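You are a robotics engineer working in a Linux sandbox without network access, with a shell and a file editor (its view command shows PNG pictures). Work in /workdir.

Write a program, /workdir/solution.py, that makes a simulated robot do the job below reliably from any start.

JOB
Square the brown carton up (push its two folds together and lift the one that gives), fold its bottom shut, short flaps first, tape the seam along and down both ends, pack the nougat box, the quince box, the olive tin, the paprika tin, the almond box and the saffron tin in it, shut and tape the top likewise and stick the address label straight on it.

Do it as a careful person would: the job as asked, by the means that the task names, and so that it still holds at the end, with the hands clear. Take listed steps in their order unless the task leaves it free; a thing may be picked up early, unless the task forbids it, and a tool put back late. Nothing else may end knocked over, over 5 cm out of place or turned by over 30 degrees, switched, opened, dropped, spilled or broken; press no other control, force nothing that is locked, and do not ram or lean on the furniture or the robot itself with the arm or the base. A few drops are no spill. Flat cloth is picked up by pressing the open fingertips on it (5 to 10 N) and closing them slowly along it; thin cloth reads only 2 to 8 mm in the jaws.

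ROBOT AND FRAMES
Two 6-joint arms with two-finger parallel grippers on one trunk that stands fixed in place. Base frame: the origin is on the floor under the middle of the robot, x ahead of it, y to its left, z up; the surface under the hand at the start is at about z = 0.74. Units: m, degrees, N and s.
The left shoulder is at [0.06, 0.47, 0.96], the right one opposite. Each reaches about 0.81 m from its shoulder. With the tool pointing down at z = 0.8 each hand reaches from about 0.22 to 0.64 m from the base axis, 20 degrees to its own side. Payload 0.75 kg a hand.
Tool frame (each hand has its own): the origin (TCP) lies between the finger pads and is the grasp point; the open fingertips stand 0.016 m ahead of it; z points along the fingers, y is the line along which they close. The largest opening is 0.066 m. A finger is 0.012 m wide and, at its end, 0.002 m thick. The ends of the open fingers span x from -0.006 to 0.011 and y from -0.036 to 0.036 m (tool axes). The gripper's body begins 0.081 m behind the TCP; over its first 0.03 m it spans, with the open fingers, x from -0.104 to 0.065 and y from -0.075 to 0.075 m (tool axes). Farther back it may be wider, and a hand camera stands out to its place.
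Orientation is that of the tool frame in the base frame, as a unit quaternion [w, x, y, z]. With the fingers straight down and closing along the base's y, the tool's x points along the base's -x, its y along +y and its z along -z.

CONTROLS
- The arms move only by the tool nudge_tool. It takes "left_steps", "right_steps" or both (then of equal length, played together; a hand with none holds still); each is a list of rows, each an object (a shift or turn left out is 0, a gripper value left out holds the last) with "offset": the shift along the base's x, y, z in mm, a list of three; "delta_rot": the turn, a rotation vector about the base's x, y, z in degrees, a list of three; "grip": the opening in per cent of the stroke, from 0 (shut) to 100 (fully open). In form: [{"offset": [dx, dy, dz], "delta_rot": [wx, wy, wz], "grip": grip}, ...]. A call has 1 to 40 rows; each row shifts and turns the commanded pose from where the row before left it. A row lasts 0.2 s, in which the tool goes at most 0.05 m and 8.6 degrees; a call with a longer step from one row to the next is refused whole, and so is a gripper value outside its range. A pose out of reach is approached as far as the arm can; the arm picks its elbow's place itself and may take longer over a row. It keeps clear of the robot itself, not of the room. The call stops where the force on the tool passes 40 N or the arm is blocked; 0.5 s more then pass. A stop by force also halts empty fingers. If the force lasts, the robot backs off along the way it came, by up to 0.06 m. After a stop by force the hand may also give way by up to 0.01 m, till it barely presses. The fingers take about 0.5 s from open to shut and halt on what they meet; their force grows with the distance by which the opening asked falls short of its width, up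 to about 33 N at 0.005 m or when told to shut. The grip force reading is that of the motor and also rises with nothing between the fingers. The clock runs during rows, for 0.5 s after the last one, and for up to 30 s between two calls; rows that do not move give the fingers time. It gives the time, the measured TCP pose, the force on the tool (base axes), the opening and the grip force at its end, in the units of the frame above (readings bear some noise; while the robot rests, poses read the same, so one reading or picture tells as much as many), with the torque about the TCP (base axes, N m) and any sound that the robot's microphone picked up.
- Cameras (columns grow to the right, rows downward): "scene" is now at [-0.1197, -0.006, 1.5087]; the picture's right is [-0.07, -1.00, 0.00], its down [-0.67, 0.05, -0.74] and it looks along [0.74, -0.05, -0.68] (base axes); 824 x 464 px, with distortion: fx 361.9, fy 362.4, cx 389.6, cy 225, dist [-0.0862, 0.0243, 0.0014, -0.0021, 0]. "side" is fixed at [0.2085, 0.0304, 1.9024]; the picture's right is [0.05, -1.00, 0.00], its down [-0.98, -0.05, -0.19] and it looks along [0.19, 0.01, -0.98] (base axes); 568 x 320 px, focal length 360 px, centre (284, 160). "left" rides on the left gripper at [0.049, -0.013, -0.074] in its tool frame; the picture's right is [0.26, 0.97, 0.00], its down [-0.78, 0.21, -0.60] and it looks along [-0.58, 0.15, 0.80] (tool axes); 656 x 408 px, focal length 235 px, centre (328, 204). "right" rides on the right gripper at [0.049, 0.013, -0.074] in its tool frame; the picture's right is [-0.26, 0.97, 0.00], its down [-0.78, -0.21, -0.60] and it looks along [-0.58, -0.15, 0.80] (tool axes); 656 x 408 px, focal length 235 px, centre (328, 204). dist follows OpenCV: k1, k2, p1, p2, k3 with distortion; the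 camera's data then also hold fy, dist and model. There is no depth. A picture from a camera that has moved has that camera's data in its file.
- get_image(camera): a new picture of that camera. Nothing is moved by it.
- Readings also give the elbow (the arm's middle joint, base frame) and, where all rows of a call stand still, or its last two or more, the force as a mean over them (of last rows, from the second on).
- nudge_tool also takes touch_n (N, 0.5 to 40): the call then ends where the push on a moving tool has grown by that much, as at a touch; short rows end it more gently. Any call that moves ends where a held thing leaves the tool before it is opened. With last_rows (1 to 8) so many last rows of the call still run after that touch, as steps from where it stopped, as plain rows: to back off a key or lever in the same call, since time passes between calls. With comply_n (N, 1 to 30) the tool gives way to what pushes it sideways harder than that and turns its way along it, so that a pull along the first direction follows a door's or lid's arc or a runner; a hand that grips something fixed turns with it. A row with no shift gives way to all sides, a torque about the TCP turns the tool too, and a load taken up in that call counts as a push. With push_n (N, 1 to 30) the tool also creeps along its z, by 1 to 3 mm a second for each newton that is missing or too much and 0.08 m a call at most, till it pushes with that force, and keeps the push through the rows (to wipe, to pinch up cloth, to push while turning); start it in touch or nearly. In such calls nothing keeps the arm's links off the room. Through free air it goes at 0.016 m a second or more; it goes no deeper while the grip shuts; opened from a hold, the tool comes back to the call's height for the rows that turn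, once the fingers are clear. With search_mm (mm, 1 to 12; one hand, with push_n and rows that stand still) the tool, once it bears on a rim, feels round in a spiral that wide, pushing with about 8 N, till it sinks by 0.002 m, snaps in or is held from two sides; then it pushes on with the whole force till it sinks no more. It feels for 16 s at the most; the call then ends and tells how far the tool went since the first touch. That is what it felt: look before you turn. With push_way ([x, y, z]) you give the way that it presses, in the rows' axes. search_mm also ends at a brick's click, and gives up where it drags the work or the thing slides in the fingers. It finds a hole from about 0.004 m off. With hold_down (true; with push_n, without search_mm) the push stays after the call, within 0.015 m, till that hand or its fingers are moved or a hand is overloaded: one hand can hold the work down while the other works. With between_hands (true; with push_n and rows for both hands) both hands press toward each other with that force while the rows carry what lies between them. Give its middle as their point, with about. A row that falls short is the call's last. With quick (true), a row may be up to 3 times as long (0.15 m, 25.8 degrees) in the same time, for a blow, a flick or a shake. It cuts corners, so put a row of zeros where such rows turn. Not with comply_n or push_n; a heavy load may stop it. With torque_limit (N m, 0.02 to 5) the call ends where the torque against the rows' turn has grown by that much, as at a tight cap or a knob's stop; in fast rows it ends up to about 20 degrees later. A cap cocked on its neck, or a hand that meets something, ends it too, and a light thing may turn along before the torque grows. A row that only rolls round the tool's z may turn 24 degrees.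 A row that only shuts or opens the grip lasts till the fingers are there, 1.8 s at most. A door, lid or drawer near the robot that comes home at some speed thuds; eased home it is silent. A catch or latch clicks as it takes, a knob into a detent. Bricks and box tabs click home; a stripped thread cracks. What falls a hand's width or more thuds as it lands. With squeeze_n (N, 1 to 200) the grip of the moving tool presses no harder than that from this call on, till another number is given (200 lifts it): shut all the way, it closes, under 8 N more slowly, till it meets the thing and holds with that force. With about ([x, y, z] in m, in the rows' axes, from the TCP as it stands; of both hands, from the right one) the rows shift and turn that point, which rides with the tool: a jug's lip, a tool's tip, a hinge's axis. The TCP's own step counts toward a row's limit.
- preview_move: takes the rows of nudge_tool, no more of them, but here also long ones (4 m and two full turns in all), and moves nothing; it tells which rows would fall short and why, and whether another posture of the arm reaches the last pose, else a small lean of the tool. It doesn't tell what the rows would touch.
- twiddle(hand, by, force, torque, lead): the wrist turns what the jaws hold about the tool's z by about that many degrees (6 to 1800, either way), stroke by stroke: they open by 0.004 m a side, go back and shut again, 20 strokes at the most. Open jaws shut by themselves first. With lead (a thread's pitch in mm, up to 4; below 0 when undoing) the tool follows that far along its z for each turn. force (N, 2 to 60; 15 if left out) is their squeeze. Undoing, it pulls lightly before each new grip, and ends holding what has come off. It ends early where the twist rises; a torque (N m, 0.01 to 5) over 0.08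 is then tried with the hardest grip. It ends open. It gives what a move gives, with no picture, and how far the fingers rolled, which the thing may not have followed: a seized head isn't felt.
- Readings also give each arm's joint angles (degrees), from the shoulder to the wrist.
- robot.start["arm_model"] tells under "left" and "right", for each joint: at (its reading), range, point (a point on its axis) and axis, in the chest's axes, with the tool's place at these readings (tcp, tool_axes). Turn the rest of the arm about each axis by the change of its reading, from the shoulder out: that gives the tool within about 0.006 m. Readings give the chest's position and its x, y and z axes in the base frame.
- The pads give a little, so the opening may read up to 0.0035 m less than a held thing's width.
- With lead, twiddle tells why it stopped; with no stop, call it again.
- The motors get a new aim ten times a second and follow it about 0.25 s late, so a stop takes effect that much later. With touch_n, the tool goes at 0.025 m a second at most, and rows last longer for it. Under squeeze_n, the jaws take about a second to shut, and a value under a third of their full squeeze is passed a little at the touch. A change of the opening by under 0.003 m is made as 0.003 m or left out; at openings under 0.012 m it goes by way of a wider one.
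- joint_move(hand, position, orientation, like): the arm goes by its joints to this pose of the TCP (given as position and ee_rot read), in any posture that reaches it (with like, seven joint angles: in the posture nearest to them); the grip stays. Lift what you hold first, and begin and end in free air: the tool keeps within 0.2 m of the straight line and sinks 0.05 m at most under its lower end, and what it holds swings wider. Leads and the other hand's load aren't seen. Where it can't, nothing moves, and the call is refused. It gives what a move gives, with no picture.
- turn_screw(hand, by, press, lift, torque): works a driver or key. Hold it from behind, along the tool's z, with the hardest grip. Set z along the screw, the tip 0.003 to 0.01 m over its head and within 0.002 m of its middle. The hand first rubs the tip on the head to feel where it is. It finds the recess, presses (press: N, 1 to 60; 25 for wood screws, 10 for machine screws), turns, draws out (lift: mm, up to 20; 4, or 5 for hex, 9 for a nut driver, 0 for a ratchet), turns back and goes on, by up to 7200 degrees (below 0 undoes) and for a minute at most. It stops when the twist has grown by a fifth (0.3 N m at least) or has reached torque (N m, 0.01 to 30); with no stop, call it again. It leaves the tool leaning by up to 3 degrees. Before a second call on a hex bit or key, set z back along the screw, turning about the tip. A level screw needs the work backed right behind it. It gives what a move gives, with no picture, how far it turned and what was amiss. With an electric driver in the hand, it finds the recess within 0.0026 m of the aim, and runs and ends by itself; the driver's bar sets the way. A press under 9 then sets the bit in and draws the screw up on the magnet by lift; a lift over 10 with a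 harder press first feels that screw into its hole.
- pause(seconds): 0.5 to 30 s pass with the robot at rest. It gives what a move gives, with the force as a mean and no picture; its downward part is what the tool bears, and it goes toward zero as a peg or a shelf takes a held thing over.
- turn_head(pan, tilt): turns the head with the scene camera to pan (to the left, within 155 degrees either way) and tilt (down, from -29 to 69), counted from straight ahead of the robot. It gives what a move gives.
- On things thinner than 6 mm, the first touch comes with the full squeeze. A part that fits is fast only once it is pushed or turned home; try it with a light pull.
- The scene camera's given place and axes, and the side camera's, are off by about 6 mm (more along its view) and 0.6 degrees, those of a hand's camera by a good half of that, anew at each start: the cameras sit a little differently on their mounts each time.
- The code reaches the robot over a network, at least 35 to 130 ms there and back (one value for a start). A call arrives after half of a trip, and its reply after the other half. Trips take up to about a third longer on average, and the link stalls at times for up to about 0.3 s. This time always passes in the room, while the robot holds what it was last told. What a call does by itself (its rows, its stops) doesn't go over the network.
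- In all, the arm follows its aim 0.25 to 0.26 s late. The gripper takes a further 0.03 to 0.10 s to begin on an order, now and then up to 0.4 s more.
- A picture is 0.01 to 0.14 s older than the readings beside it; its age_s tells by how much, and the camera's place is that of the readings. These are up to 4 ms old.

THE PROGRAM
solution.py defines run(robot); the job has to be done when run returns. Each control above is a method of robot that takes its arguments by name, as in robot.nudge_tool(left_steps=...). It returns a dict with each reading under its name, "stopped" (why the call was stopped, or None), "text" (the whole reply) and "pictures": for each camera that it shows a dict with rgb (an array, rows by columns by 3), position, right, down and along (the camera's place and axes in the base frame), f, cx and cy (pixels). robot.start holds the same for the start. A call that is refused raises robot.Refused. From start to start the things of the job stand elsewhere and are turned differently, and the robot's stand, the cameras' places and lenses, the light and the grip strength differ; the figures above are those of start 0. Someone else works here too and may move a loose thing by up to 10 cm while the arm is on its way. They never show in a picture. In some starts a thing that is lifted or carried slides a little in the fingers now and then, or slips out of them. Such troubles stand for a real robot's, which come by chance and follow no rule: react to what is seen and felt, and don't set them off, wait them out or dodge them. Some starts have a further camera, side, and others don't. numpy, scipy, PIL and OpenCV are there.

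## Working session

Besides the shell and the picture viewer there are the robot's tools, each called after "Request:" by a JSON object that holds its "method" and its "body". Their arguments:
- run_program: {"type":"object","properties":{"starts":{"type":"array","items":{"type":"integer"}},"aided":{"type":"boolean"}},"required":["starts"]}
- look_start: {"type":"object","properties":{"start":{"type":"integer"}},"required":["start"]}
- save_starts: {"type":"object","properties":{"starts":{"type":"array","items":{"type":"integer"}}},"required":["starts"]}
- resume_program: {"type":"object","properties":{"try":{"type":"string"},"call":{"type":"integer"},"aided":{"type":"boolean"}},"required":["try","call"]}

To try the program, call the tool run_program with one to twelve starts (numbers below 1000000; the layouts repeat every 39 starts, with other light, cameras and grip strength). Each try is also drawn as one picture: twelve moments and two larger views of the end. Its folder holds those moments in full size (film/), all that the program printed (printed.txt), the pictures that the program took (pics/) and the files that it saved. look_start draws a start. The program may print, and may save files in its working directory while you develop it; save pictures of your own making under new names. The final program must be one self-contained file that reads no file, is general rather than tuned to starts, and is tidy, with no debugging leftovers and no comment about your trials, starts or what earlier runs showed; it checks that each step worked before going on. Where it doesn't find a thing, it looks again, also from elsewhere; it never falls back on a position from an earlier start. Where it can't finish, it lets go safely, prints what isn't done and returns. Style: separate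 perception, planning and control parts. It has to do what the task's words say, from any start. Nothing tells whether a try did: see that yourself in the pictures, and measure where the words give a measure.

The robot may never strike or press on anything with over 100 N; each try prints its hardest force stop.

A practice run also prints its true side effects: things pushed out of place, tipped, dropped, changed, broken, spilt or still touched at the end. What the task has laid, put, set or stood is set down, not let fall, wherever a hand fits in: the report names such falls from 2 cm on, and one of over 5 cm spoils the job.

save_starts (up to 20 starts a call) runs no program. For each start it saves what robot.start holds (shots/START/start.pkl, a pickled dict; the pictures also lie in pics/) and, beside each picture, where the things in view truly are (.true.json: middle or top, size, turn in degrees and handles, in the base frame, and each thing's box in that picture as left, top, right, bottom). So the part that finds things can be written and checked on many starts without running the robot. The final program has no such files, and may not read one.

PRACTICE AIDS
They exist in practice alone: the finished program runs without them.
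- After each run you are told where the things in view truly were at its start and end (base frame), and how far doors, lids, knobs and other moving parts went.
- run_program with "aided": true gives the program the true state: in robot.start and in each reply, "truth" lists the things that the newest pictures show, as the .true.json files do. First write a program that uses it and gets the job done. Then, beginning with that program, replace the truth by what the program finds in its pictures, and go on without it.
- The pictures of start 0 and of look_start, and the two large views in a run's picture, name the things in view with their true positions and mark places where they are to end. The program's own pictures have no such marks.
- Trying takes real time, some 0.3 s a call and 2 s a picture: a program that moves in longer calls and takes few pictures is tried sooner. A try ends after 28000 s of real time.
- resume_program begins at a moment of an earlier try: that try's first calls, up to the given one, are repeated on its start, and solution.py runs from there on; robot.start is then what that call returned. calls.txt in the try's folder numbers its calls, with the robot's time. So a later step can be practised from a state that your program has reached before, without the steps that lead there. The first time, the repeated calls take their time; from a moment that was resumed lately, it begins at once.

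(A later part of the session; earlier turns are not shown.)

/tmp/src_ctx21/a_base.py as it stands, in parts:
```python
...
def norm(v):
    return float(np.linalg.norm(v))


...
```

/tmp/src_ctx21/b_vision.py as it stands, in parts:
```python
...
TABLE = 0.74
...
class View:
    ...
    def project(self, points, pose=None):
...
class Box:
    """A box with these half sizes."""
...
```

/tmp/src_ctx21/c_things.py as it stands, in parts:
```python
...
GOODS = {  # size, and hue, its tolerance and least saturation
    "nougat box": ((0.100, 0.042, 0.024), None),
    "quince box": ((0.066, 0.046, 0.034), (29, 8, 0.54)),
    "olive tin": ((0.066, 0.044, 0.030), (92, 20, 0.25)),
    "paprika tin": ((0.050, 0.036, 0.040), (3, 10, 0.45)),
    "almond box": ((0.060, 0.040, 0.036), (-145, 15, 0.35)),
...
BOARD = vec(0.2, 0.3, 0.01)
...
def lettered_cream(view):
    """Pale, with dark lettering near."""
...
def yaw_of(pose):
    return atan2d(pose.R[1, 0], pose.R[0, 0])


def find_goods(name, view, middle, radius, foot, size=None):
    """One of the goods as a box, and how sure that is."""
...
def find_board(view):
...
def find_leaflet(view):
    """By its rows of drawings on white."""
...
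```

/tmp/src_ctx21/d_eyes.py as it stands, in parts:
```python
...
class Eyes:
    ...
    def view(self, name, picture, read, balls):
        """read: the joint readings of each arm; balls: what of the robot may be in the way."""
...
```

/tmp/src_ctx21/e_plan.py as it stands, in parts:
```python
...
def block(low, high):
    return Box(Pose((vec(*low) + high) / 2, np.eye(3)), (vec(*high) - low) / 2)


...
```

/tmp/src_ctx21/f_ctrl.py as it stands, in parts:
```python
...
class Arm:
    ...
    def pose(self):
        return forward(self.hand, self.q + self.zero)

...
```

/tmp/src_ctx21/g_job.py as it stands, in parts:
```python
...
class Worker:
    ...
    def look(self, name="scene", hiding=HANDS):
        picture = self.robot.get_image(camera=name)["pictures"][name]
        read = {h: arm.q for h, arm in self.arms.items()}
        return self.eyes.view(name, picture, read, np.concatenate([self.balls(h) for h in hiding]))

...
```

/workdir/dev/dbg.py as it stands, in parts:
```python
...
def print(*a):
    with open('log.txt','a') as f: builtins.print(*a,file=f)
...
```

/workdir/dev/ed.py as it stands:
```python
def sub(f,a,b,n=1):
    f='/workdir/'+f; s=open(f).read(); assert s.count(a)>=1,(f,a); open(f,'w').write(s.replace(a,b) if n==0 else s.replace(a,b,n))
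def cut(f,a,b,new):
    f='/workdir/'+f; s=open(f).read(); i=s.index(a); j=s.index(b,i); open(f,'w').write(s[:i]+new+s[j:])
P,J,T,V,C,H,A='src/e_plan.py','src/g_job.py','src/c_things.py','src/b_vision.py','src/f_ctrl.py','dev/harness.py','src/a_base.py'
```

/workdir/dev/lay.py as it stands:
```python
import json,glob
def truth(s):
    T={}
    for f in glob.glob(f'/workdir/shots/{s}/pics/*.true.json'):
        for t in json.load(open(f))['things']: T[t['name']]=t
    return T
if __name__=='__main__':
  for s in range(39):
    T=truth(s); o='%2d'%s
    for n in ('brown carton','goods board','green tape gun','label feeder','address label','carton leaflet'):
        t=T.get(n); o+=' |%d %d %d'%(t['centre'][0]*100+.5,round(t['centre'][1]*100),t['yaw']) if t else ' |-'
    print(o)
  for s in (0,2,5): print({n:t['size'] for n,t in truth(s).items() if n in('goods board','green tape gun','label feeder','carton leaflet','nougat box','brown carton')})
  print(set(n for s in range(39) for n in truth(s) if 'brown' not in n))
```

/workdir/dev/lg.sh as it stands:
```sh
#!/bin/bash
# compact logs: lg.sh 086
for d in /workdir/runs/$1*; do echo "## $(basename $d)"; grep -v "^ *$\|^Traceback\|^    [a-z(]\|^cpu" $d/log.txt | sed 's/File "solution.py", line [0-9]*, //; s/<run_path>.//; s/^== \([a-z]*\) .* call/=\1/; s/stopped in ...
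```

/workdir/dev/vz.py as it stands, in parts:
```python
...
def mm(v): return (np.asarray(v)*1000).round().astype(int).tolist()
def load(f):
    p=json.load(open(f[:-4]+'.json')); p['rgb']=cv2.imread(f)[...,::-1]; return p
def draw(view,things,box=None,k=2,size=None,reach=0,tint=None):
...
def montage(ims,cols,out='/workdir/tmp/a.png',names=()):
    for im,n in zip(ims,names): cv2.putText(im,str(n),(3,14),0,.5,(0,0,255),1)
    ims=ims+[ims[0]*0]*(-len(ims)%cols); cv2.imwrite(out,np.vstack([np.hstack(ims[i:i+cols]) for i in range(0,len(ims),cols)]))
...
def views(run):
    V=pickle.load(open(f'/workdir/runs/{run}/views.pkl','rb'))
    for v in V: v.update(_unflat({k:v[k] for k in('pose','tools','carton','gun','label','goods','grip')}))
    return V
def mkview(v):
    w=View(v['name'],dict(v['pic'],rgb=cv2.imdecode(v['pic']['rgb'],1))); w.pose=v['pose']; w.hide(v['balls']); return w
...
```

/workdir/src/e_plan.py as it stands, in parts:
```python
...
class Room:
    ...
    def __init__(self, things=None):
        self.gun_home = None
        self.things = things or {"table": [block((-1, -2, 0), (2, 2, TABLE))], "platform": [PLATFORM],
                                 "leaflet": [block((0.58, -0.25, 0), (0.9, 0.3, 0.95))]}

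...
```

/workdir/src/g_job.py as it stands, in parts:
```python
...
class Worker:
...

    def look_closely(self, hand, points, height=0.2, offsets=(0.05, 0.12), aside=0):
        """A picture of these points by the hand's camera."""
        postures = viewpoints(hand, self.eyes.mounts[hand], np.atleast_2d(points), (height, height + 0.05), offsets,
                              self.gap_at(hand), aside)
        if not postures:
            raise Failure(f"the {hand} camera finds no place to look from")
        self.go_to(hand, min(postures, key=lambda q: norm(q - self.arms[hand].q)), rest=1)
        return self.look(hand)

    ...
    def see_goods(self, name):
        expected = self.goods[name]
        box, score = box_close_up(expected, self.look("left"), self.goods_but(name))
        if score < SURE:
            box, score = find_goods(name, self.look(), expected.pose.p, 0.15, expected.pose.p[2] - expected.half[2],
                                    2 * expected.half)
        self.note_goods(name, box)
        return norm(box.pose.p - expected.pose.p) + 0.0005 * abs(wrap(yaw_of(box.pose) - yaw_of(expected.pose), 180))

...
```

```bash
cd /workdir; dev/lg.sh 118 170 | sed 's/ t[0-9]* *=/ =/g; s/  */ /g' | grep -v "abreast\|span True\|POP \|^flat" | sed 's/^=finding.*=taping/=..taping/; s/^=standing.*=folding/=fold/'
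```

```text
## 118_start312
=finding 0 t0 
=squaring 69 t129 
=fold 116 t227 
=taping 209 t423 
 far 12:5.1 w22.3
=turning 277 =packing 324 =folding 446 t867 
=taping 512 t1025 
 far 12:4.6 w22.1
=sticking 576 =putting 616 == end call 616 t1201 
## 118_start316
=finding 0 t0 
=squaring 46 t104 
=fold 86 t198 
=taping 252 t558 
 far 12:4.2 15:5.3 w21.8
 gun 288 al 28 sd 0 up 12 p 54 roll 2 yaw -3 | true al 37 sd 2 up 12 p 56 roll 1 yaw -2 shift [8, 0, -4] turn [-0. -1. 1.] w21.8 
=turning 326 =packing 354 =folding 477 t952 
=taping 557 t1158 
 far 12:4.3 15:4.3 17:5.2 w21.8
=sticking 623 =putting 665 == end call 665 t1341 
## 118_start321
=finding 0 t0 
=squaring 46 t97 
=fold 79 t174 
=taping 156 t349 
 far 12:4.9 w22.2
=turning 217 =packing 246 =folding 374 t744 
 bring_to 420 up [372, -60] y30 c90.2 [83, 7, 84, 8] !!VISION up [367, -58] y29 c91.3 [82, 7, 82, 8]
 line_up 423 up [372, -60] y30 c90.2 [86, 7, 84, 8] !!VISION up [367, -58] y29 c91.0 [82, 7, 82, 8]
=taping 438 t901 
 far 12:4.8 w21.9
=sticking 505 t1004 
 address label 507 !!VISION [-7, 1, 1] -1 tilt 0
=putting 539 == end call 539 t1070 
## 118_start323
=finding 0 t0 
=squaring 46 t99 
=fold 86 t193 
=taping 202 t433 
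 far 12:4.4 14:4.3 17:3.2 20:4.5 w22.1
=turning 273 t543 
=packing 304 =folding 430 t843 
=taping 495 t1001 
 far 12:3.7 16:4.6 w21.7
=sticking 561 =putting 605 == end call 605 t1184 
## 118_start327
=finding 0 t0 
 nougat box 41 !!VISION [74, -141, 0] -61 tilt 0
=squaring 66 t135 
=fold 129 t265 
=taping 222 t463 
 far 12:4.3 14:3.6 19:4.3 20:3.6 w22.7
=turning 285 =packing 316 t655 
 nougat box 332 !!VISION [162, -239, 0] -25 tilt 0
 nougat box 334 !!VISION [174, -263, 0] -39 tilt 0
 in pack
 in take_goods
 {"left": min(width + 0.018, 0.066)}, but=(name,))
 in line_up
 in approach
Failure: the left hand has no room to work

## 118_start328
=finding 0 t0 
=squaring 70 t136 
=fold 110 t225 
=taping 166 t351 
 far 12:4.4 14:4.1 17:5.0 w21.9
=turning 235 t458 
=packing 263 t538 
 saffron tin 372 !!VISION [8, 4, 0] 1 tilt 0
 saffron tin 376 !!VISION [2, 6, 0] 12 tilt 0
 dropped 376 saffron tin True [42, 34, 24] [489, 361, 762] true ([487, 355, 762], 0)
=folding 396 t761 
=taping 452 t909 
 far 12:3.1 17:4.6 w21.9
=sticking 515 =putting 545 == end call 545 t1076 
## 118_start335
=finding 0 t0 
=squaring 46 t98 
=fold 86 t187 
=taping 160 t359 
 far 12:4.5 w22.4
 tape 219 on [398, -74] y9 c89.6 [90, 90, 95, 91] d [0, 0] -0.3 0.5
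 in tape
 in is_taped
 in is_taped
 in look_closely
Failure: the left camera finds no place to look from

## 118_start341
=finding 0 t0 
=squaring 47 t103 
=fold 112 t237 
=taping 187 t413 
 !201 t432 send 6 (right hand): the held thing left the tool; the commanded [-0.4, 0.5, 4.6] [-0.5, -1.1, 0.2]
 !220 t458 send 6 (right hand): the held thing left the tool; the commanded [0.1, -0.4, 4.4] [0.4, 0.0, 0.8]
 gun 247 al -135 sd -1 up 29 p 62 roll 0 yaw 2 | true al -138 sd -3 up 37 p 60 roll -0 yaw 4 shift [0, 0, 0] turn [ 1. -1. 2.] w22.2 
 far 12:6.2 w22.2
 gun 265 al 38 sd 4 up 12 p 57 roll -2 yaw 2 | true al 30 sd -5 up 12 p 55 roll 2 yaw -2 shift [0, -1, -2] turn [ 3. -0. 2.] w22.2 
 gun 267 al 94 sd 7 up 12 p 46 roll -3 yaw 1 | true al 84 sd -6 up 14 p 43 roll 5 yaw -3 shift [-1, 0, -3] turn [2. 0. 3.] w22.2 
 gun 269 al 120 sd 6 up 1 p 32 roll 1 yaw -0 | true al 118 sd -5 up 7 p 30 roll 11 yaw -3 shift [-2, 1, -4] turn [ 0. -3. 2.] w22.2 
 gun 271 al 134 sd -5 up -24 p 38 roll 2 yaw 1 | true al 130 sd -17 up -18 p 36 roll 11 yaw -2 shift [-1, 1, -4] turn [ 1. -5. -1.] w21.8 
 gun 273 al 130 sd -1 up -22 p 36 roll 1 yaw -1 | true al 126 sd -9 up -16 p 34 roll 9 yaw -3 shift [-1, 1, -4] turn [ 1. -5. -1.] w21.8 
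 taped False lid 0.29 near 0.02
 tape 294 on [351, -55] y32 c90.1 [90, 90, 90, 90] !!VISION on [354, -56] y33 c91.0 [90, 9, 90, 88]
 line_up 297 on [351, -55] y32 c90.1 [90, 90, 90, 90] !!VISION on [354, -57] y33 c91.3 [90, 9, 90, 88]
 gun 332 al -141 sd -14 up 34 p 60 roll 4 yaw 5 | true al -130 sd -12 up 31 p 63 roll 3 yaw 5 shift [4, 0, -1] turn [ 1. -4. -0.] w21.8 
 gun 336 al -133 sd 2 up 35 p 62 roll 0 yaw 2 | true al -136 sd -3 up 30 p 62 roll 1 yaw -0 shift [5, 0, -1] turn [ 1. -4. -0.] w21.8 
 far 12:3.5 17:4.5 w21.8
 gun 352 al 40 sd 5 up 12 p 58 roll -3 yaw 2 | true al 31 sd -4 up 13 p 56 roll 2 yaw -3 shift [4, 0, -3] turn [-0. -4. 0.] w21.8 
=turning 382 =packing 413 =folding 542 t1006 
=taping 608 t1163 
 gun 627 al -137 sd -3 up -41 p 74 roll 0 yaw 2 | true al -138 sd -8 up -47 p 74 roll 1 yaw -0 shift [5, 0, 0] turn [-0. -4. -0.] w21.8 
 far 12:1.9 17:3.3 20:4.2 w21.8
 gun 641 al 40 sd 7 up 14 p 57 roll -3 yaw 2 | true al 29 sd -5 up 12 p 56 roll 1 yaw -2 shift [5, 0, -3] turn [ 1. -4. 1.] w21.8 
 gun 643 al 93 sd 1 up 12 p 47 roll -2 yaw -0 | true al 80 sd -11 up 13 p 42 roll 5 yaw -3 shift [5, -1, -3] turn [ 0. -4. 2.] w21.8 
 gun 645 al 116 sd -2 up 4 p 29 roll 3 yaw 2 | true al 115 sd -12 up 10 p 27 roll 11 yaw 1 shift [3, 0, -5] turn [ -1. -11. 2.] w22.2 
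 gun 647 al 117 sd -4 up 1 p 30 roll 3 yaw 1 | true al 118 sd -13 up 7 p 29 roll 11 yaw -1 shift [2, 1, -4] turn [ -3. -15. 3.] w22.6 
=sticking 675 =putting 716 == end call 716 t1335 
## 118_start344
=finding 0 t0 
=squaring 46 t99 
 lying 75 ly [385, -47] y-90 c45.4 ODD !!VISION ly [386, -32] y-90 c90.5 
=fold 84 t192 
=taping 146 t322 
 far 12:5.1 w22.2
=turning 210 =packing 238 =folding 361 t715 
=taping 425 t872 
 far 12:5.1 w22.4
=sticking 488 =putting 528 == end call 528 t1046 
## 118_start345
=finding 0 t0 
=squaring 46 t99 
=fold 93 t197 
=taping 152 t325 
 far 12:5.1 w21.8
=turning 221 =packing 252 t513 
 quince box 284 !!VISION [-8, -1, 0] 0 tilt 0
 paprika tin 316 !!VISION [-9, -2, 0] 3 tilt 0
 paprika tin 321 !!VISION [-8, -3, 0] 5 tilt 0
=folding 372 t712 
=taping 436 t867 
 far 12:3.7 16:4.8 w21.8
=sticking 501 =putting 541 == end call 541 t1042 
## 118_start347
=finding 0 t0 
=squaring 72 t145 
=fold 141 t284 
=taping 201 t418 
 far 12:3.8 16:4.1 19:4.0 20:3.9 w21.8
=turning 271 t527 
=packing 313 =folding 431 t877 
=taping 497 t1035 
 far 12:2.0 17:3.8 20:4.4 w21.8
=sticking 560 =putting 595 == end call 653 t1311 
## 118_start349
=finding 0 t0 
=squaring 46 t99 
=fold 79 t178 
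=taping 138 t312 
 far 12:4.2 15:4.4 w21.9
=turning 208 t424 
=packing 238 t511 
 nougat box 259 !!VISION [-8, -1, 0] 1 tilt 0
 olive tin 290 !!VISION [-8, 0, 0] 1 tilt 0
=folding 360 t730 
 raise_long_flaps 390 up [404, 5] y34 c92.2 [85, 7, 83, 7] d [0, 1] -0.2 0.0
=taping 426 t891 
 far 12:3.2 17:4.9 w21.9
 gun 458 al 44 sd 4 up 12 p 58 roll -2 yaw 0 | true al 34 sd -4 up 12 p 57 roll 1 yaw -3 shift [7, 1, -1] turn [-0. -4. 0.] w21.9 
 taped False lid 0.21 near 0.07 far [9, 1, 5, 575, 589]
 gun 530 al -139 sd 1 up 38 p 61 roll -0 yaw 3 | true al -142 sd -4 up 32 p 61 roll 0 yaw 2 shift [8, 0, 1] turn [-0. -4. -1.] w21.9 
 gun 532 al -135 sd 3 up 32 p 62 roll -1 yaw 2 | true al -137 sd -2 up 26 p 62 roll 0 yaw 0 shift [7, 1, 1] turn [-0. -4. -1.] w21.9 
 far 12:3.0 17:4.9 w21.9
 gun 547 al 41 sd 1 up 12 p 57 roll -1 yaw 0 | true al 33 sd -6 up 12 p 56 roll 1 yaw -3 shift [6, 1, 0] turn [-0. -3. 1.] w21.9 
=sticking 583 =putting 626 == end call 626 t1233 
```

```bash
cd /workdir && export PYTHONPATH=dev:tmp:$PYTHONPATH OMP_NUM_THREADS=1 && sed -n '/    def survey/,/    def lay_ready/p' src/g_job.py; sed -n '/^GOODS = /,/^GUN_CENTRE/p' src/c_things.py; sed -n '/    def take_goods/,/    def shut_top/p' src/g_job.py; sed -n 10,22p dev/vz.py
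```

```text
    def survey(self):
        """Finds the things, and from the flat carton the errors of cameras and joints."""
        self.room.things["unknown"] = [block((0, -1, 0), (1, 1, 0.82))]
        self.park(*HANDS)
        self.body.take(self.robot.turn_head(pan=0, tilt=52))
        view = self.look()
        for _ in range(3):
            carton = self.seek("flat carton", find_flat_carton, view, "left", vec(0.42, 0.05, TABLE))
            views = [view] + [v for hand in HANDS for v in self.look_around(hand, carton.middle)] + [self.look()]
            view = views[-1]
            if norm(find_flat_carton(view)[0].middle - carton.middle) < 0.004:
                break
        carton, _ = self.eyes.calibrate(carton, views)
        turned = by_its_creases(carton, views)
        carton = carton if turned is carton else self.eyes.calibrate(turned, views)[0]
        self.note_carton(carton.moved((*carton.numbers[:2], wrap(carton.yaw + 90) - 90)))
        for hand in HANDS:
            self.arms[hand].zero = self.eyes.zero(hand)
        self.find_the_rest(self.look())
        del self.room.things["unknown"]
        self.see_gun_closely()
        self.gun_found, self.room.gun_home = self.gun, gun_place(self.room, self.gun, self.carton)
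        if self.room.gun_home is not self.gun:
            self.move_gun()
        self.park(*HANDS)

    def look_around(self, hand, target):
        postures = viewpoints(hand, self.eyes.mounts[hand], target[None], (0.26, 0.34), (0.08, 0.2), self.gap_at(hand))
        views = []
        for q in shortest_tour(self.arms[hand].q, self.eyes.telling_postures(hand, postures[::len(postures) // 60 or 1], 8)):
            self.go_to(hand, q, rest=1)
            views.append(self.look(hand))
        self.park(hand)
        return views

    def find_the_rest(self, view):
        leaflet, score = find_leaflet(view)
        if score > 0.6:
            self.room.things["leaflet"] = leaflet
        board = self.room.things["board"] = self.seek("board", find_board, view, "left", vec(0.48, 0.38, TABLE))
        middle = board[0].pose.p
        for name in GOODS:
            self.note_goods(name, self.seek(name, lambda v: find_goods(name, v, middle, 0.17, TABLE + BOARD[2]), view, "left", middle))
        middle = vec(0.43, -0.28, TABLE)
        self.note_gun(self.seek("tape gun", lambda v: find_gun(v, middle, 0.22), view, "right", middle))
        middle = vec(0.48, -0.45, TABLE)
        self.note_feeder(self.seek("label feeder", lambda v: find_feeder([v], middle, 0.18), view, "right", middle))

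    def lay_ready(self):
GOODS = {  # size, and hue, its tolerance and least saturation
    "nougat box": ((0.100, 0.042, 0.024), None),
    "quince box": ((0.066, 0.046, 0.034), (29, 8, 0.54)),
    "olive tin": ((0.066, 0.044, 0.030), (92, 20, 0.25)),
    "paprika tin": ((0.050, 0.036, 0.040), (3, 10, 0.45)),
    "almond box": ((0.060, 0.040, 0.036), (-145, 15, 0.35)),
    "saffron tin": ((0.042, 0.034, 0.024), (50, 7, 0.55)),
}
BOARD = vec(0.2, 0.3, 0.01)


def lying_box(size, foot):
    """The model of a box that stands level; a fourth number, if any, raises it."""
    return lambda x: [Box(Pose(vec(x[0], x[1], foot + size[2] / 2 + sum(x[3:])), rot_z(x[2])), np.array(size) / 2)]


def pale_wood(view):
    return view.tint(41, 7, 0.12, 0.31)


def lettered_cream(view):
    """Pale, with dark lettering near."""
    stroke = disc(max(2, 0.007 * view.focal[0] / (view.pose.p[2] - TABLE)))
    paper = cv2.morphologyEx(view.rgb, cv2.MORPH_CLOSE, stroke)
    light = paper.max(2)
    pale = ramp((light - paper.min(2)) / (light + 0.03), 0.19, 0.11) * ramp(light, 0.6, 0.8)
    ink = ramp((paper - view.rgb).mean(2) / (light + 0.03), 0.08, 0.2) * cv2.erode(pale, disc(1))
    return np.float32(pale * ramp(cv2.blur(cv2.dilate(ink, stroke), (2 * len(stroke) - 1,) * 2), 0.05, 0.4))


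def goods_tint(name, view):
    colour = GOODS[name][1]
    return colour and view.tint(*colour)


def yaw_of(pose):
    return atan2d(pose.R[1, 0], pose.R[0, 0])


def find_goods(name, view, middle, radius, foot, size=None):
    """One of the goods as a box, and how sure that is."""
    size, tint = GOODS[name][0] if size is None else size, goods_tint(name, view)
    model = lying_box(size, foot)
    sought = lying_box((*size[:2], 0), foot + size[2]) if tint is None else model
    likeness, place = lettered_cream(view) if tint is None else tint, middle
    for span in (radius, 0.02):
        place, score = match(view, likeness, sought, vec(*place[:2], foot + size[2]), span, range(0, 180, 6), 0.002)
    place, backing = fit(model, place, (0.005, 0.005, 6), [view], lambda view: tint, (4, 3, 2))
    return model(place)[0], min(2 * score, 0.3 + backing)


def box_close_up(box, view, screens=()):
    """A box that is roughly known, by its edges alone: from near, glare takes its colours."""
    model = lying_box(2 * box.half, box.pose.p[2] - box.half[2])
    place, score = match_edges(view, model, vec(*box.pose.p[:2], yaw_of(box.pose)), 0.03, 88, screens)
    place, _ = fit(model, place, (0.003, 0.003, 4), [view], None, (3, 2), screens=screens)
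    return model(place)[0], score


def find_moved_goods(name, box, view, before, middle):
    """Where one of the goods has got to since the view before: its old place, if no other shows a change."""
    colour = GOODS[name][1]
    likeness = ramp(np.abs(cv2.blur(view.rgb - before.rgb, (3, 3))).max(2), 0.04, 0.1) * before.clear
    if colour:
        likeness = likeness * view.tint(colour[0], colour[1] + 8, 0.65 * colour[2])
    likeness = cv2.fillConvexPoly(np.float32(likeness), cv2.convexHull(np.int32(view.project(box.corners()))), 0.5)
    place = middle
    for span in (0.4, 0.03):
        place, _ = match(view, likeness, lying_box(2 * box.half, TABLE + 0.005), vec(*place[:2], TABLE + 0.02), span,
                         range(0, 180, 15), 0.004)
    return place


def foot_at(place, board):
    """The height of what a thing stands on there."""
    return TABLE + BOARD[2] * (board.distance(vec(*place[:2], TABLE + BOARD[2])[None])[0] < 0.002)


def box_on_any_face(name, place, board, overview, views, screens):
    """One of the goods that lies about here, as two close views agree on it, and how sure that is."""
    long, wide, high = GOODS[name][0]
    found = []
    for size in ((long, wide, high), (long, high, wide), (max(wide, high), min(wide, high), long)):
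        rough = find_goods(name, overview, place, 0.08, foot_at(place, board), size)[0].pose.p
        for x in (place, vec(*rough[:2], 0))[:1 + (norm(rough[:2] - place[:2]) > 0.012)]:
            (box, score), (other, more) = (box_close_up(lying_box(size, foot_at(x, board))(x)[0], view, screens) for view in views)
            taken = any(screen.distance(box.pose.p[None])[0] < 0.003 for screen in screens)
            found.append((box, (score + more) / 2 - 10 * norm(box.pose.p - other.pose.p) - 0.3 * taken))
    return max(found, key=lambda item: item[1])


def find_board(view):
    model = lying_box(BOARD, TABLE)
    wares = np.max([goods_tint(name, view) for name in GOODS if GOODS[name][1]], axis=0)
    likeness = np.maximum(pale_wood(view), 0.8 * wares)
    place, score = match(view, likeness, model, vec(0.48, 0.38, TABLE), 0.25, range(0, 180, 5), 0.005)
    place, _ = fit(model, place, (0.01, 0.01, 5), [view], pale_wood, (5, 3))
    return model(place), 2 * score


ROLLER = 0.012
GUN_HEIGHT = TABLE + 0.029
GUN_CENTRE = vec(-0.141, 0.049, 0)
    def take_goods(self, name):
        width = 2 * self.goods[name].half[1]
        strokes = self.line_up(lambda: {"left": picking(name, self.goods[name])}, lambda: self.see_goods(name),
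                               {"left": min(width + 0.018, 0.066)}, but=(name,))
        self.follow(strokes, 1, 2)
        self.body.settle("left")
        if self.see_goods(name) > MOVED:
            self.follow(strokes, 0, 1)
            raise Slipped(f"the {name} has been moved")
        self.follow(strokes, 2, 3, step=0.012)
        self.grasp(strokes, 10, goods_load(name, self.goods[name].half))
        del self.room.things[name]
        self.follow(strokes, 3, step=0.02)

    def stow(self, name):
        half, arm = self.goods[name].half, self.arms["left"]
        for _ in range(3):
            strokes = self.line_up(lambda: {"left": [stowing(name, half, self.carton, self.piles)]}, self.see_carton, {"left": None})
            self.body.settle("left")
            self.follow(strokes, 1, 2, step=0.02)
            self.work(strokes, 2, 4, step=0.01)
            if norm(arm.pose.p - strokes["left"][3][0].p) < 0.012 or arm.pose.p[2] < self.carton.top[2] - 0.025:
                self.release("left", 2 * half[1] + 0.008)
                self.follow(strokes, 4, step=0.02)
                self.piles[STOWAGE[name][0]] += 2 * half[2]
                return
            self.follow(strokes, 5, step=0.02)
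        raise Failure(f"the {name} does not go in")

    def find_dropped(self, name):
        """It may have come to lie on any face; returns whether that is outside the carton."""
        self.park("left")
        before, self.overview, box, middle = self.overview, self.look(), self.goods[name], self.carton.middle
        place, score = find_moved_goods(name, box, self.overview, before, (box.pose.p + middle) / 2), 0
        point, board = vec(*place[:2], TABLE + BOARD[2]), self.room.things["board"][0]
        if Box(self.carton.pose, (LENGTH / 2, WIDTH / 2, HEIGHT / 2)).distance(point[None])[0] > 0.005:
            self.note_goods(name, lying_box(2 * box.half, foot_at(place, board))(place)[0])
            views = [self.look_closely("left", point, 0.17, (0.02, 0.05), Y * side) for side in (0.08, -0.08)]
            box, score = box_on_any_face(name, place, board, self.overview, views, self.goods_but(name))
            self.note_goods(name, box)
        if score < SURE:
            _, inside = find_goods(name, self.look_closely("left", middle, 0.3), middle, 0.09, TABLE + 0.015)
            if max(score, inside) < SURE / 2:
                raise Failure(f"the {name} is not to be seen")
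            if inside > score + 0.1:
                self.room.things.pop(name, None)
                return False
        return True

    def lay_flat(self, name, home):
        box = self.goods[name]
        strokes = {"left": self.approach("left", tipping(box, self.taken["left"][2][0], home), but=("board",))}
        self.follow(strokes, 1, 2, step=0.02)
        self.body.settle("left")
        self.work(strokes, 2, 3, step=0.005)
        self.release("left", 2 * box.half[1] + 0.012)
        self.follow(strokes, 3, step=0.015)

    def pack(self, name):
        home = self.goods[name]
        for _ in range(8):
            with contextlib.suppress(Slipped):
                self.take_goods(name)
                if not too_tall(name, self.goods[name]):
                    return self.stow(name)
                self.lay_flat(name, home)
            if not self.find_dropped(name):
                return
        raise Failure(f"the {name} does not stay in the hand")

    def pack_all(self):
        self.splay()
        self.overview = self.look()
        for name in GOODS:
            self.pack(name)
            del self.goods[name]
        self.park("left")

    def shut_top(self):
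def draw(view,things,box=None,k=2,size=None,reach=0,tint=None):
    im=np.uint8(np.clip(view.rgb*215*(.6+.4*view.clear[...,None]),0,255))[...,::-1]; O=[Outline(p,view) for p in things]
    if box is None:
        uv=np.concatenate([o.uv for o in O]+[np.zeros((0,2))]); uv=uv if len(uv) else np.array([[0,0],[600,400.]]); c=(uv.min(0)+uv.max(0))/2; r=(uv.max(0)-uv.min(0))/2+8
        s=np.array(size or (2*r*k)); r=s/2*max(2*r/s); box=np.r_[c-r,c+r]
    box=np.array(box,float); k=size[0]/(box[2]-box[0]) if size else k; size=size or tuple(int(x) for x in (box[2:]-box[:2])*k)
    im=cv2.warpAffine(np.ascontiguousarray(im),np.array([[k,0,-k*box[0]],[0,k,-k*box[1]]]),size,flags=cv2.INTER_CUBIC)
    for o in O:
        for u,r in zip(o.uv,o.rim): cv2.circle(im,tuple(((u-box[:2])*k).round().astype(int).tolist()),1,(255,0,255) if r else (255,255,0),-1)
    return im
def montage(ims,cols,out='/workdir/tmp/a.png',names=()):
    for im,n in zip(ims,names): cv2.putText(im,str(n),(3,14),0,.5,(0,0,255),1)
    ims=ims+[ims[0]*0]*(-len(ims)%cols); cv2.imwrite(out,np.vstack([np.hstack(ims[i:i+cols]) for i in range(0,len(ims),cols)]))
```

```bash
cd /workdir && export PYTHONPATH=dev:tmp:$PYTHONPATH OMP_NUM_THREADS=1 && cat > tmp/n1.py <<'E'
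from vz import *
V=views('118_start327'); ims=[]
for v in V:
    if v['n'] in (41,332,334) or 40<v['n']<45: print(v['n'],v['name'],v['by'])
v=[v for v in V if v['n']==41][0]; w=mkview(v)
board,s=find_board(w); print('board',mm(board[0].pose.p),yaw_of(board[0].pose),s)
B=[]
for n in GOODS:
    b,s=find_goods(n,w,board[0].pose.p,.17,TABLE+BOARD[2]); t=v['T'].get(n); B.append(b); print(n,mm(b.pose.p),round(yaw_of(b.pose)),round(s,2),t and mm(t['centre']+v['off']))
im=draw(w,[[b] for b in B]+[board],size=(630,420)); ims.append(im)
w2=mkview(v); w2.rgb=np.repeat(lettered_cream(w)[...,None],3,2); ims.append(draw(w2,[[b] for b in B]+[board],size=(630,420)))
montage(ims,2)
E
python3 tmp/n1.py
```

```text
41 scene ['survey', 'run', '<module>', '_run_code']
43 right ['look_closely', 'see_gun_closely', 'survey', 'run']
332 scene ['see_goods', '<lambda>', 'line_up', 'take_goods']
334 left ['see_goods', '<lambda>', 'line_up', 'take_goods']
board [523, 511, 745] 84.64174002898638 0.7589371204376221
nougat box [696, 361, 762] 24 0.57 [626, 500, 762]
quince box [547, 561, 767] 85 1.25 [552, 559, 767]
olive tin [544, 461, 765] 59 0.65 [542, 455, 765]
paprika tin [469, 579, 770] 75 1.25 [473, 576, 770]
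almond box [464, 465, 768] 61 0.71 [462, 463, 768]
saffron tin [400, 528, 762] 68 0.85 [404, 526, 762]
```

View /workdir/tmp/a.png

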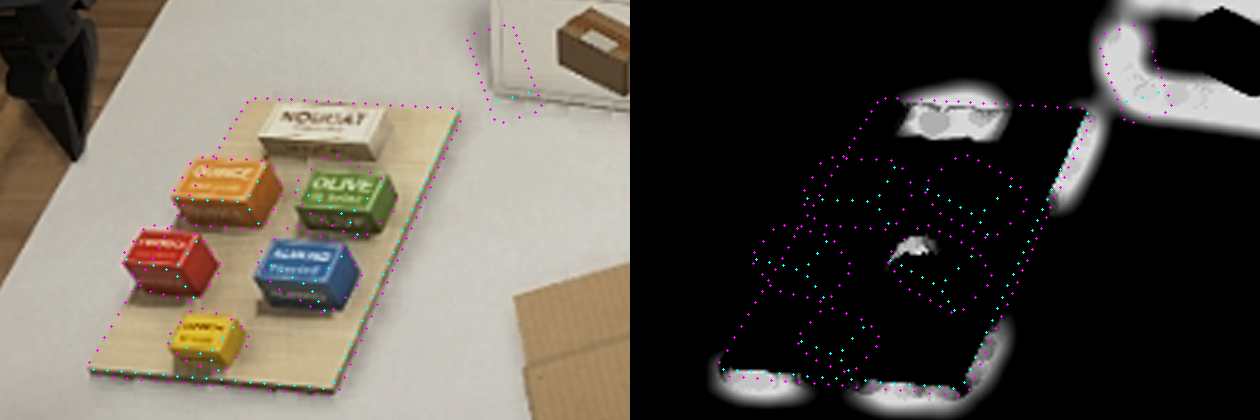

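```bash
cd /workdir && export PYTHONPATH=dev:tmp:$PYTHONPATH OMP_NUM_THREADS=1 && sed -n '/^class View/,/^class Outline/p' src/b_vision.py; sed -n '/^def match(/,/^def match_edges/p' src/b_vision.py; sed -n '/^def find_leaflet/,$p' src/c_things.py
```

```text
class View:
    """A picture, balanced on the white table, and the place of its camera."""

    def __init__(self, name, picture):
        self.name, self.picture = name, picture
        self.told = Pose(picture["position"], frame(picture["along"], x=np.array(picture["right"], float)))
        self.pose = self.told
        self.joints = None
        self.focal = vec(picture["f"], picture.get("fy", picture["f"]))
        self.centre = vec(picture["cx"], picture["cy"]) - 0.5
        self.distortion = np.array(picture.get("dist", np.zeros(5)), float)
        self.rgb = picture["rgb"].astype(np.float32)
        self.clear = np.ones(self.rgb.shape[:2], np.float32)
        self.rgb /= self.white()
        r, g, b = cv2.split(cv2.GaussianBlur(self.rgb, (0, 0), 0.7))
        self.value = np.maximum(np.maximum(r, g), b)
        self.saturation = (self.value - np.minimum(np.minimum(r, g), b)) / (self.value + 0.03)
        self.hue = atan2d((g - b) * 0.866, r - (g + b) / 2)

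    def white(self):
        table = np.stack(np.meshgrid(np.linspace(0.3, 0.6, 30), np.linspace(-0.6, 0.6, 90), [TABLE]), -1)[:, :, 0]
        for pixels in (sample(self.rgb, self.project(table)).reshape(-1, 3), self.rgb[::4, ::4].reshape(-1, 3)):
            pixels = pixels[pixels.min(1) > np.maximum(0.8 * pixels.max(1), 110)]
            if len(pixels) > 100:
                bluish = pixels[:, 2] / pixels[:, 0]
                pixels = pixels[bluish >= np.percentile(bluish, 30)]
                return np.median(pixels[pixels.min(1) >= np.median(pixels.min(1))], 0)
        return np.float32(215)

    def project(self, points, pose=None):
        local = (pose or self.pose).inverse() @ points
        flat = local[..., :2] / np.maximum(local[..., 2:], 1e-3)
        if self.distortion.any():
            k1, k2, p1, p2, _ = self.distortion
            square = np.minimum((flat ** 2).sum(-1, keepdims=True), 4)
            skew = 2 * (flat @ (p2, p1))[..., None]
            flat = flat * (1 + k1 * square + k2 * square ** 2 + skew) + square * (p2, p1)
        return flat * self.focal + self.centre

    def hide(self, balls):
        """Marks where the robot, given as balls (x, y, z, radius), is in the picture."""
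        height, width = self.clear.shape
        uv = np.stack(np.meshgrid(np.arange(1.5, width, 4), np.arange(1.5, height, 4)), -1)
        flat = cv2.undistortPoints(((uv - self.centre) / self.focal).reshape(-1, 1, 2), np.eye(3), self.distortion)
        rays = np.c_[flat[:, 0], np.ones(len(flat))]
        rays /= np.linalg.norm(rays, axis=1, keepdims=True)
        middles = self.pose.inverse() @ balls[:, :3]
        grazing = (middles ** 2).sum(1) - balls[:, 3] ** 2
        hit = (rays @ middles[grazing > 0].T > np.sqrt(grazing[grazing > 0])).any(1)
        self.clear = cv2.resize(np.float32(~hit).reshape(uv.shape[:2]), (width, height))

    def tint(self, hue, width, least, most=2.0):
        """How well each pixel has this hue, and a saturation between least and most."""
        return np.float32(ramp(np.abs(wrap(self.hue - hue)), width + 5, width - 1)
                          * ramp(self.saturation, least - 0.05, least + 0.05)
                          * ramp(self.saturation, most + 0.05, most - 0.05))

    def on_plane(self, image, middle, radius, cell):
        """The picture as seen from above on the level plane through middle: x along rows, y down."""
        steps = np.arange(-round(radius / cell), round(radius / cell) + 1) * cell
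        uv = self.project(np.stack(np.meshgrid(steps, steps, [0]), -1)[:, :, 0] + middle)
        return sample(image, uv) * sample(self.clear, uv)


class Box:
    """A box with these half sizes."""
    CORNERS = np.array(list(itertools.product((-1, 1), repeat=3)), float)
    EDGES = [(np.eye(3)[a], np.eye(3)[(a + 1) % 3] * i, np.eye(3)[(a + 2) % 3] * j)
             for a in range(3) for i in (-1, 1) for j in (-1, 1)]

    def __init__(self, pose, half):
        self.pose, self.half = pose, np.array(half, float)

    def corners(self):
        return self.pose @ (self.CORNERS * self.half)

    def edges(self, eye, step):
        """In its own axes, for an eye there: points on the edges in sight, their direction, and the way out."""
        found = [np.zeros((0, 9))]
        for along, one, other in self.EDGES:
            facing = sum(eye @ side > abs(self.half @ side) for side in (one, other))
            count = int(2 * (self.half @ along) / step)
            if count and (facing == 1 or facing == 2 and self.half.min() > 0.004):
                middle = (one + other) * self.half
                out = unit(cross(along, middle - eye) if facing == 1 else one + other)
                points = middle + np.outer((np.arange(count) + 0.5) / count * 2 - 1, along * self.half)
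                found.append(np.c_[points, np.tile(np.r_[along, out * np.sign(out @ middle)], (count, 1))])
        return np.split(np.concatenate(found), 3, axis=1)

    def blocks(self, eye, points, beyond=False):
        """Which rays from the eye meet it before their point (or, with beyond, anywhere)."""
        start, way = (eye - self.pose.p) @ self.pose.R, (points - eye) @ self.pose.R + 1e-12
        near, far = (-self.half - start) / way, (self.half - start) / way
        enters, leaves = np.minimum(near, far).max(1), np.maximum(near, far).min(1)
        return (enters < leaves) & (leaves > 0) & (beyond | (enters < 1))

    def distance(self, points):
        outside = np.abs(self.pose.inverse() @ points) - self.half
        return np.linalg.norm(np.maximum(outside, 0), axis=-1) + np.minimum(outside.max(-1), 0)


class Cylinder(Box):
    """A cylinder about its z."""
    CORNERS = np.array([(cosd(a), sind(a), z) for a in range(0, 360, 20) for z in (-1, 1)])

    def __init__(self, pose, radius, half_height):
        super().__init__(pose, (radius, radius, half_height))

    def edges(self, eye, step):
        radius, _, height = self.half
        angles = np.linspace(0, 360, max(8, int(2 * np.pi * radius / step)), endpoint=False)
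        out = np.c_[cosd(angles), sind(angles), 0 * angles]
        found = []
        for end in (-1, 1):
            rim, along = out * radius + Z * end * height, np.cross(Z, out)
            way = np.cross(along, rim - eye)
            way *= np.sign((way * rim).sum(1, keepdims=True)) / np.linalg.norm(way, axis=1, keepdims=True)
            found.append(np.c_[rim, along, way][(end * eye[2] > height) | (out @ eye > radius)])
            grazing = np.degrees(np.arccos(radius / max(norm(eye[:2]), radius)))
            side = heading(atan2d(eye[1], eye[0]) + end * grazing)
            found += [np.r_[side * radius + Z * z, Z, side][None] for z in np.arange(step - height, height, step)]
        return np.split(np.concatenate(found), 3, axis=1)

    def blocks(self, eye, points, beyond=False):
        start, way = (eye - self.pose.p) @ self.pose.R, (points - eye) @ self.pose.R + 1e-12
        square = (way[:, :2] ** 2).sum(1)
        nearest = -(way[:, :2] @ start[:2]) / square
        chord = np.sqrt(np.maximum(nearest ** 2 - (start[:2] @ start[:2] - self.half[0] ** 2) / square, 0))
        low, high = np.sort([(-self.half[2] - start[2]) / way[:, 2], (self.half[2] - start[2]) / way[:, 2]], axis=0)
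        enters, leaves = np.maximum(low, nearest - chord), np.minimum(high, nearest + chord)
        return (enters < leaves) & (leaves > 0) & (beyond | (enters < 1))

    def distance(self, points):
        local = self.pose.inverse() @ points
        outside = np.stack([np.linalg.norm(local[..., :2], axis=-1), np.abs(local[..., 2])], -1) - self.half[1:]
        return np.linalg.norm(np.maximum(outside, 0), axis=-1) + np.minimum(outside.max(-1), 0)


class Sheet:
    """A flat convex polygon, given anticlockwise in its own x and y."""

    def __init__(self, pose, polygon):
        self.pose, self.starts = pose, np.c_[polygon, np.zeros(len(polygon))]
        self.sides = np.roll(self.starts, -1, 0) - self.starts

    def edges(self, eye, step):
        found = []
        for start, side in zip(self.starts, self.sides):
            out = unit(cross(side, start - eye))
            found += [np.r_[start + unit(side) * length, unit(side), out * np.sign(out @ cross(side, Z))]
                      for length in np.arange(step / 2, norm(side), step)]
        return np.split(np.array(found), 3, axis=1)

    def blocks(self, eye, points, beyond=False):
        start, way = (eye - self.pose.p) @ self.pose.R, (points - eye) @ self.pose.R + 1e-12
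        part = -start[2] / way[:, 2]
        inside = np.cross(self.sides, (start + way * part[:, None])[:, None] - self.starts)[..., 2].min(1) > 0
        return inside & (beyond | (part < 1))


class Edge:
    """A straight piece of an outline, with the way out of the thing."""

    def __init__(self, start, end, out):
        self.pose, self.length = Pose(start, frame(end - start, x=out)), norm(end - start)

    def edges(self, eye, step):
        out = unit(cross(Z, eye))
        along = np.linspace(0.1, 0.9, 12)[:, None] * Z * self.length
        return along, 0 * along + Z, 0 * along + out * np.sign(out[0])

    def blocks(self, eye, points, beyond=False):
        return np.zeros(len(points), bool)


class Outline:
def match(view, likeness, model, middle, radius, yaws, cell=0.003, unlike=0):
    """Seeks a thing within radius of middle, by its likeness in each pixel.

    model turns (x, y, yaw) into parts, of which the first so many are unlike the thing.
    Returns the best (x, y, yaw) and its score, 1 at best.
    """
    eye, shadows = view.pose.p, []
    for yaw in yaws:
        rays = [part.corners() - eye for part in model(vec(*middle[:2], yaw))]
        shadows.append([(eye + r * (middle[2] - eye[2]) / np.minimum(r[:, 2:], -0.02) - middle)[:, :2] for r in rays])
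    border = 0.012
    half = int(np.ceil((max(np.abs(s).max() for shadow in shadows for s in shadow) + border) / cell)) + 1
    seen = view.on_plane(2 * likeness - 1, middle, (round(radius / cell) + half) * cell, cell)
    best = (-9.0, None)
    for yaw, shadow in zip(yaws, shadows):
        inside = np.zeros((2 * half + 1,) * 2, np.float32)
        for i, points in reversed(list(enumerate(shadow))):
            cv2.fillConvexPoly(inside, cv2.convexHull(np.int32((points / cell + half) * 16)), int(i >= unlike), shift=4)
        ring = cv2.dilate(inside, disc(border / cell)) - inside
        scores = cv2.matchTemplate(seen, 0.6 * inside / inside.sum() - 0.4 * ring / ring.sum(), cv2.TM_CCORR)
        _, score, _, place = cv2.minMaxLoc(scores)
        if score > best[0]:
            best = (score, vec(*(middle[:2] + (np.array(place) - len(scores) // 2) * cell), yaw))
    return best[1], best[0]


def edge_gauge(view, blur):
    """A function that tells how well an outline lies on edges of the picture, for each set of places of its points."""
    soft = np.log(cv2.GaussianBlur(view.rgb, (0, 0), blur) + 0.15)
    slopes = [cv2.Sobel(soft, -1, 1 - k, k) * view.clear[..., None] * blur / 8 for k in (0, 1)]

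    def gauge(outline, places):
        uv = view.project(places)
        across, along = (np.linalg.norm(sum(sample(slopes[k], uv) * way[:, k:k + 1] for k in (0, 1)), axis=2)
                         for way in (outline.normal, outline.normal[:, ::-1] * (1, -1)))
        return np.clip((across - along) / 0.1, -0.3, 1).mean(1)
    return gauge


def match_edges(view, model, guess, radius, turn, screens=(), cell=0.002):
def find_leaflet(view):
    """By its rows of drawings on white."""
    stroke = disc(0.036 * view.focal[0])
    paper = cv2.morphologyEx(view.rgb.min(2), cv2.MORPH_CLOSE, stroke)
    drawn = ramp(paper - view.rgb.min(2), 0.15, 0.3)
    likeness = np.float32(ramp(paper, 0.6, 0.75) * ramp(cv2.morphologyEx(drawn, cv2.MORPH_CLOSE, stroke), 0.2, 0.6))
    place = vec(0.66, 0.05)
    for radius in (0.25, 0.08, 0.03):
        place, score = match(view, likeness, leaflet_parts, vec(*place[:2], TABLE), radius, range(-30, 31, 6), 0.008)
    place, _ = fit(leaflet_parts, place, (0.02, 0.02, 5), [view], None, (8, 5, 3))
    return leaflet_parts(place), 2 * score
```

```bash
cd /workdir && export PYTHONPATH=dev:tmp:$PYTHONPATH OMP_NUM_THREADS=1 && python3 - <<'E'
from ed import *
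sub(V,'''    def tint(self, hue''','''    def cover(self, parts):
        """Leaves these parts and their shadows out of account; returns the view."""
        for part in parts:
            corners = Box(part.pose, part.half + 0.01).corners()
            cv2.fillConvexPoly(self.clear, cv2.convexHull(np.int32(self.project(corners))), 0)
        return self

    def tint(self, hue''')
sub(P,'block((0.58, -0.25, 0), (0.9, 0.3, 0.95))','block((0.58, -0.25, TABLE), (0.9, 0.3, 0.95))')
sub(J,'''            self.room.things["leaflet"] = leaflet
''','''            self.room.things["leaflet"] = leaflet
        view.cover(self.room.things["leaflet"])
''')
sub(J,'''find_goods(name, self.look(), expected.pose.p, 0.15, expected.pose.p[2] - expected.half[2],
                                    2 * expected.half)''','''find_goods(name, self.look_over_table(), expected.pose.p, 0.15, expected.pose.p[2] - expected.half[2],
                                    2 * expected.half)''')
sub(J,'''    def look_closely(self''','''    def look_over_table(self):
        """The leaflet is left out, whose print is like that of the goods."""
        return self.look().cover(self.room.things["leaflet"])

    def look_closely(self''')
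sub(J,'before, self.overview, box, middle = self.overview, self.look(),','before, self.overview, box, middle = self.overview, self.look_over_table(),')
sub(J,'self.overview = self.look()\n','self.overview = self.look_over_table()\n')
E
cat > tmp/n2.py <<'E'
from vz import *
import glob,os
from multiprocessing import Pool
def one(run):
    try: V=pickle.load(open(f'/workdir/runs/{run}/views.pkl','rb'))
    except Exception: return
    v=[v for v in V if v['by'][0]=='survey']
    if not v: return
    v=views(run); v=[x for x in v if x['by'][0]=='survey'][-1]; w=mkview(v); t=v['T'].get('nougat box')
    L,sl=find_leaflet(w); board,s=find_board(w); o=[]
    for k in (0,1):
        if k: w.cover(L)
        b,s=find_goods('nougat box',w,board[0].pose.p,.17,TABLE+BOARD[2]); o+=[t and round(1000*norm((b.pose.p-t['centre']-v['off'])[:2])),round(s,2)]
    return run,round(sl,2),o
if __name__=='__main__':
    runs=[os.path.basename(d) for d in sorted(glob.glob('/workdir/runs/*')) if os.path.basename(d)[:3]>='104']
    R=[o for o in Pool().map(one,runs) if o]; print(len(R),'leaflet min',sorted(r[1] for r in R)[:5])
    for r in R:
        if r[2][0] is None or max(r[2][0],r[2][2])>12 or r[2][3]<.55: print(*r)
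E
time python3 tmp/n2.py
```

```text
90 leaflet min [0.41, 0.94, 0.97, 1.0, 1.0]
106_start128 1.34 [15, np.float64(0.68), 15, np.float64(0.68)]
107_start152 1.04 [26, np.float64(0.35), 26, np.float64(0.35)]
107_start237 1.31 [283, np.float64(0.43), 283, np.float64(0.43)]
109_start152 1.06 [32, np.float64(0.35), 32, np.float64(0.35)]
112_start152 1.04 [25, np.float64(0.44), 25, np.float64(0.44)]
112_start185 1.17 [15, np.float64(0.66), 15, np.float64(0.66)]
118_start327 1.48 [156, np.float64(0.57), 4, np.float64(0.92)]
118_start341 1.24 [15, np.float64(0.88), 15, np.float64(0.88)]
real	0m27.389s
user	0m41.906s
sys	0m4.926s
```

```bash
cd /workdir && export PYTHONPATH=dev:tmp:$PYTHONPATH OMP_NUM_THREADS=1 && cat > tmp/n1.py <<'E'
from vz import *
ims=[];im2=[]
for run in ('107_start237','107_start152','112_start185'):
    V=views(run); v=[x for x in V if x['by'][0]=='survey'][-1]; w=mkview(v); w.cover(find_leaflet(w)[0])
    board,s=find_board(w); b,s=find_goods('nougat box',w,board[0].pose.p,.17,TABLE+BOARD[2])
    ims.append(draw(w,[[b],board],size=(420,300)))
    w.rgb=np.repeat(lettered_cream(w)[...,None],3,2); im2.append(draw(w,[[b],board],size=(420,300)))
montage(ims+im2,3)
E
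python3 tmp/n1.py
```

```text
(no output)
```

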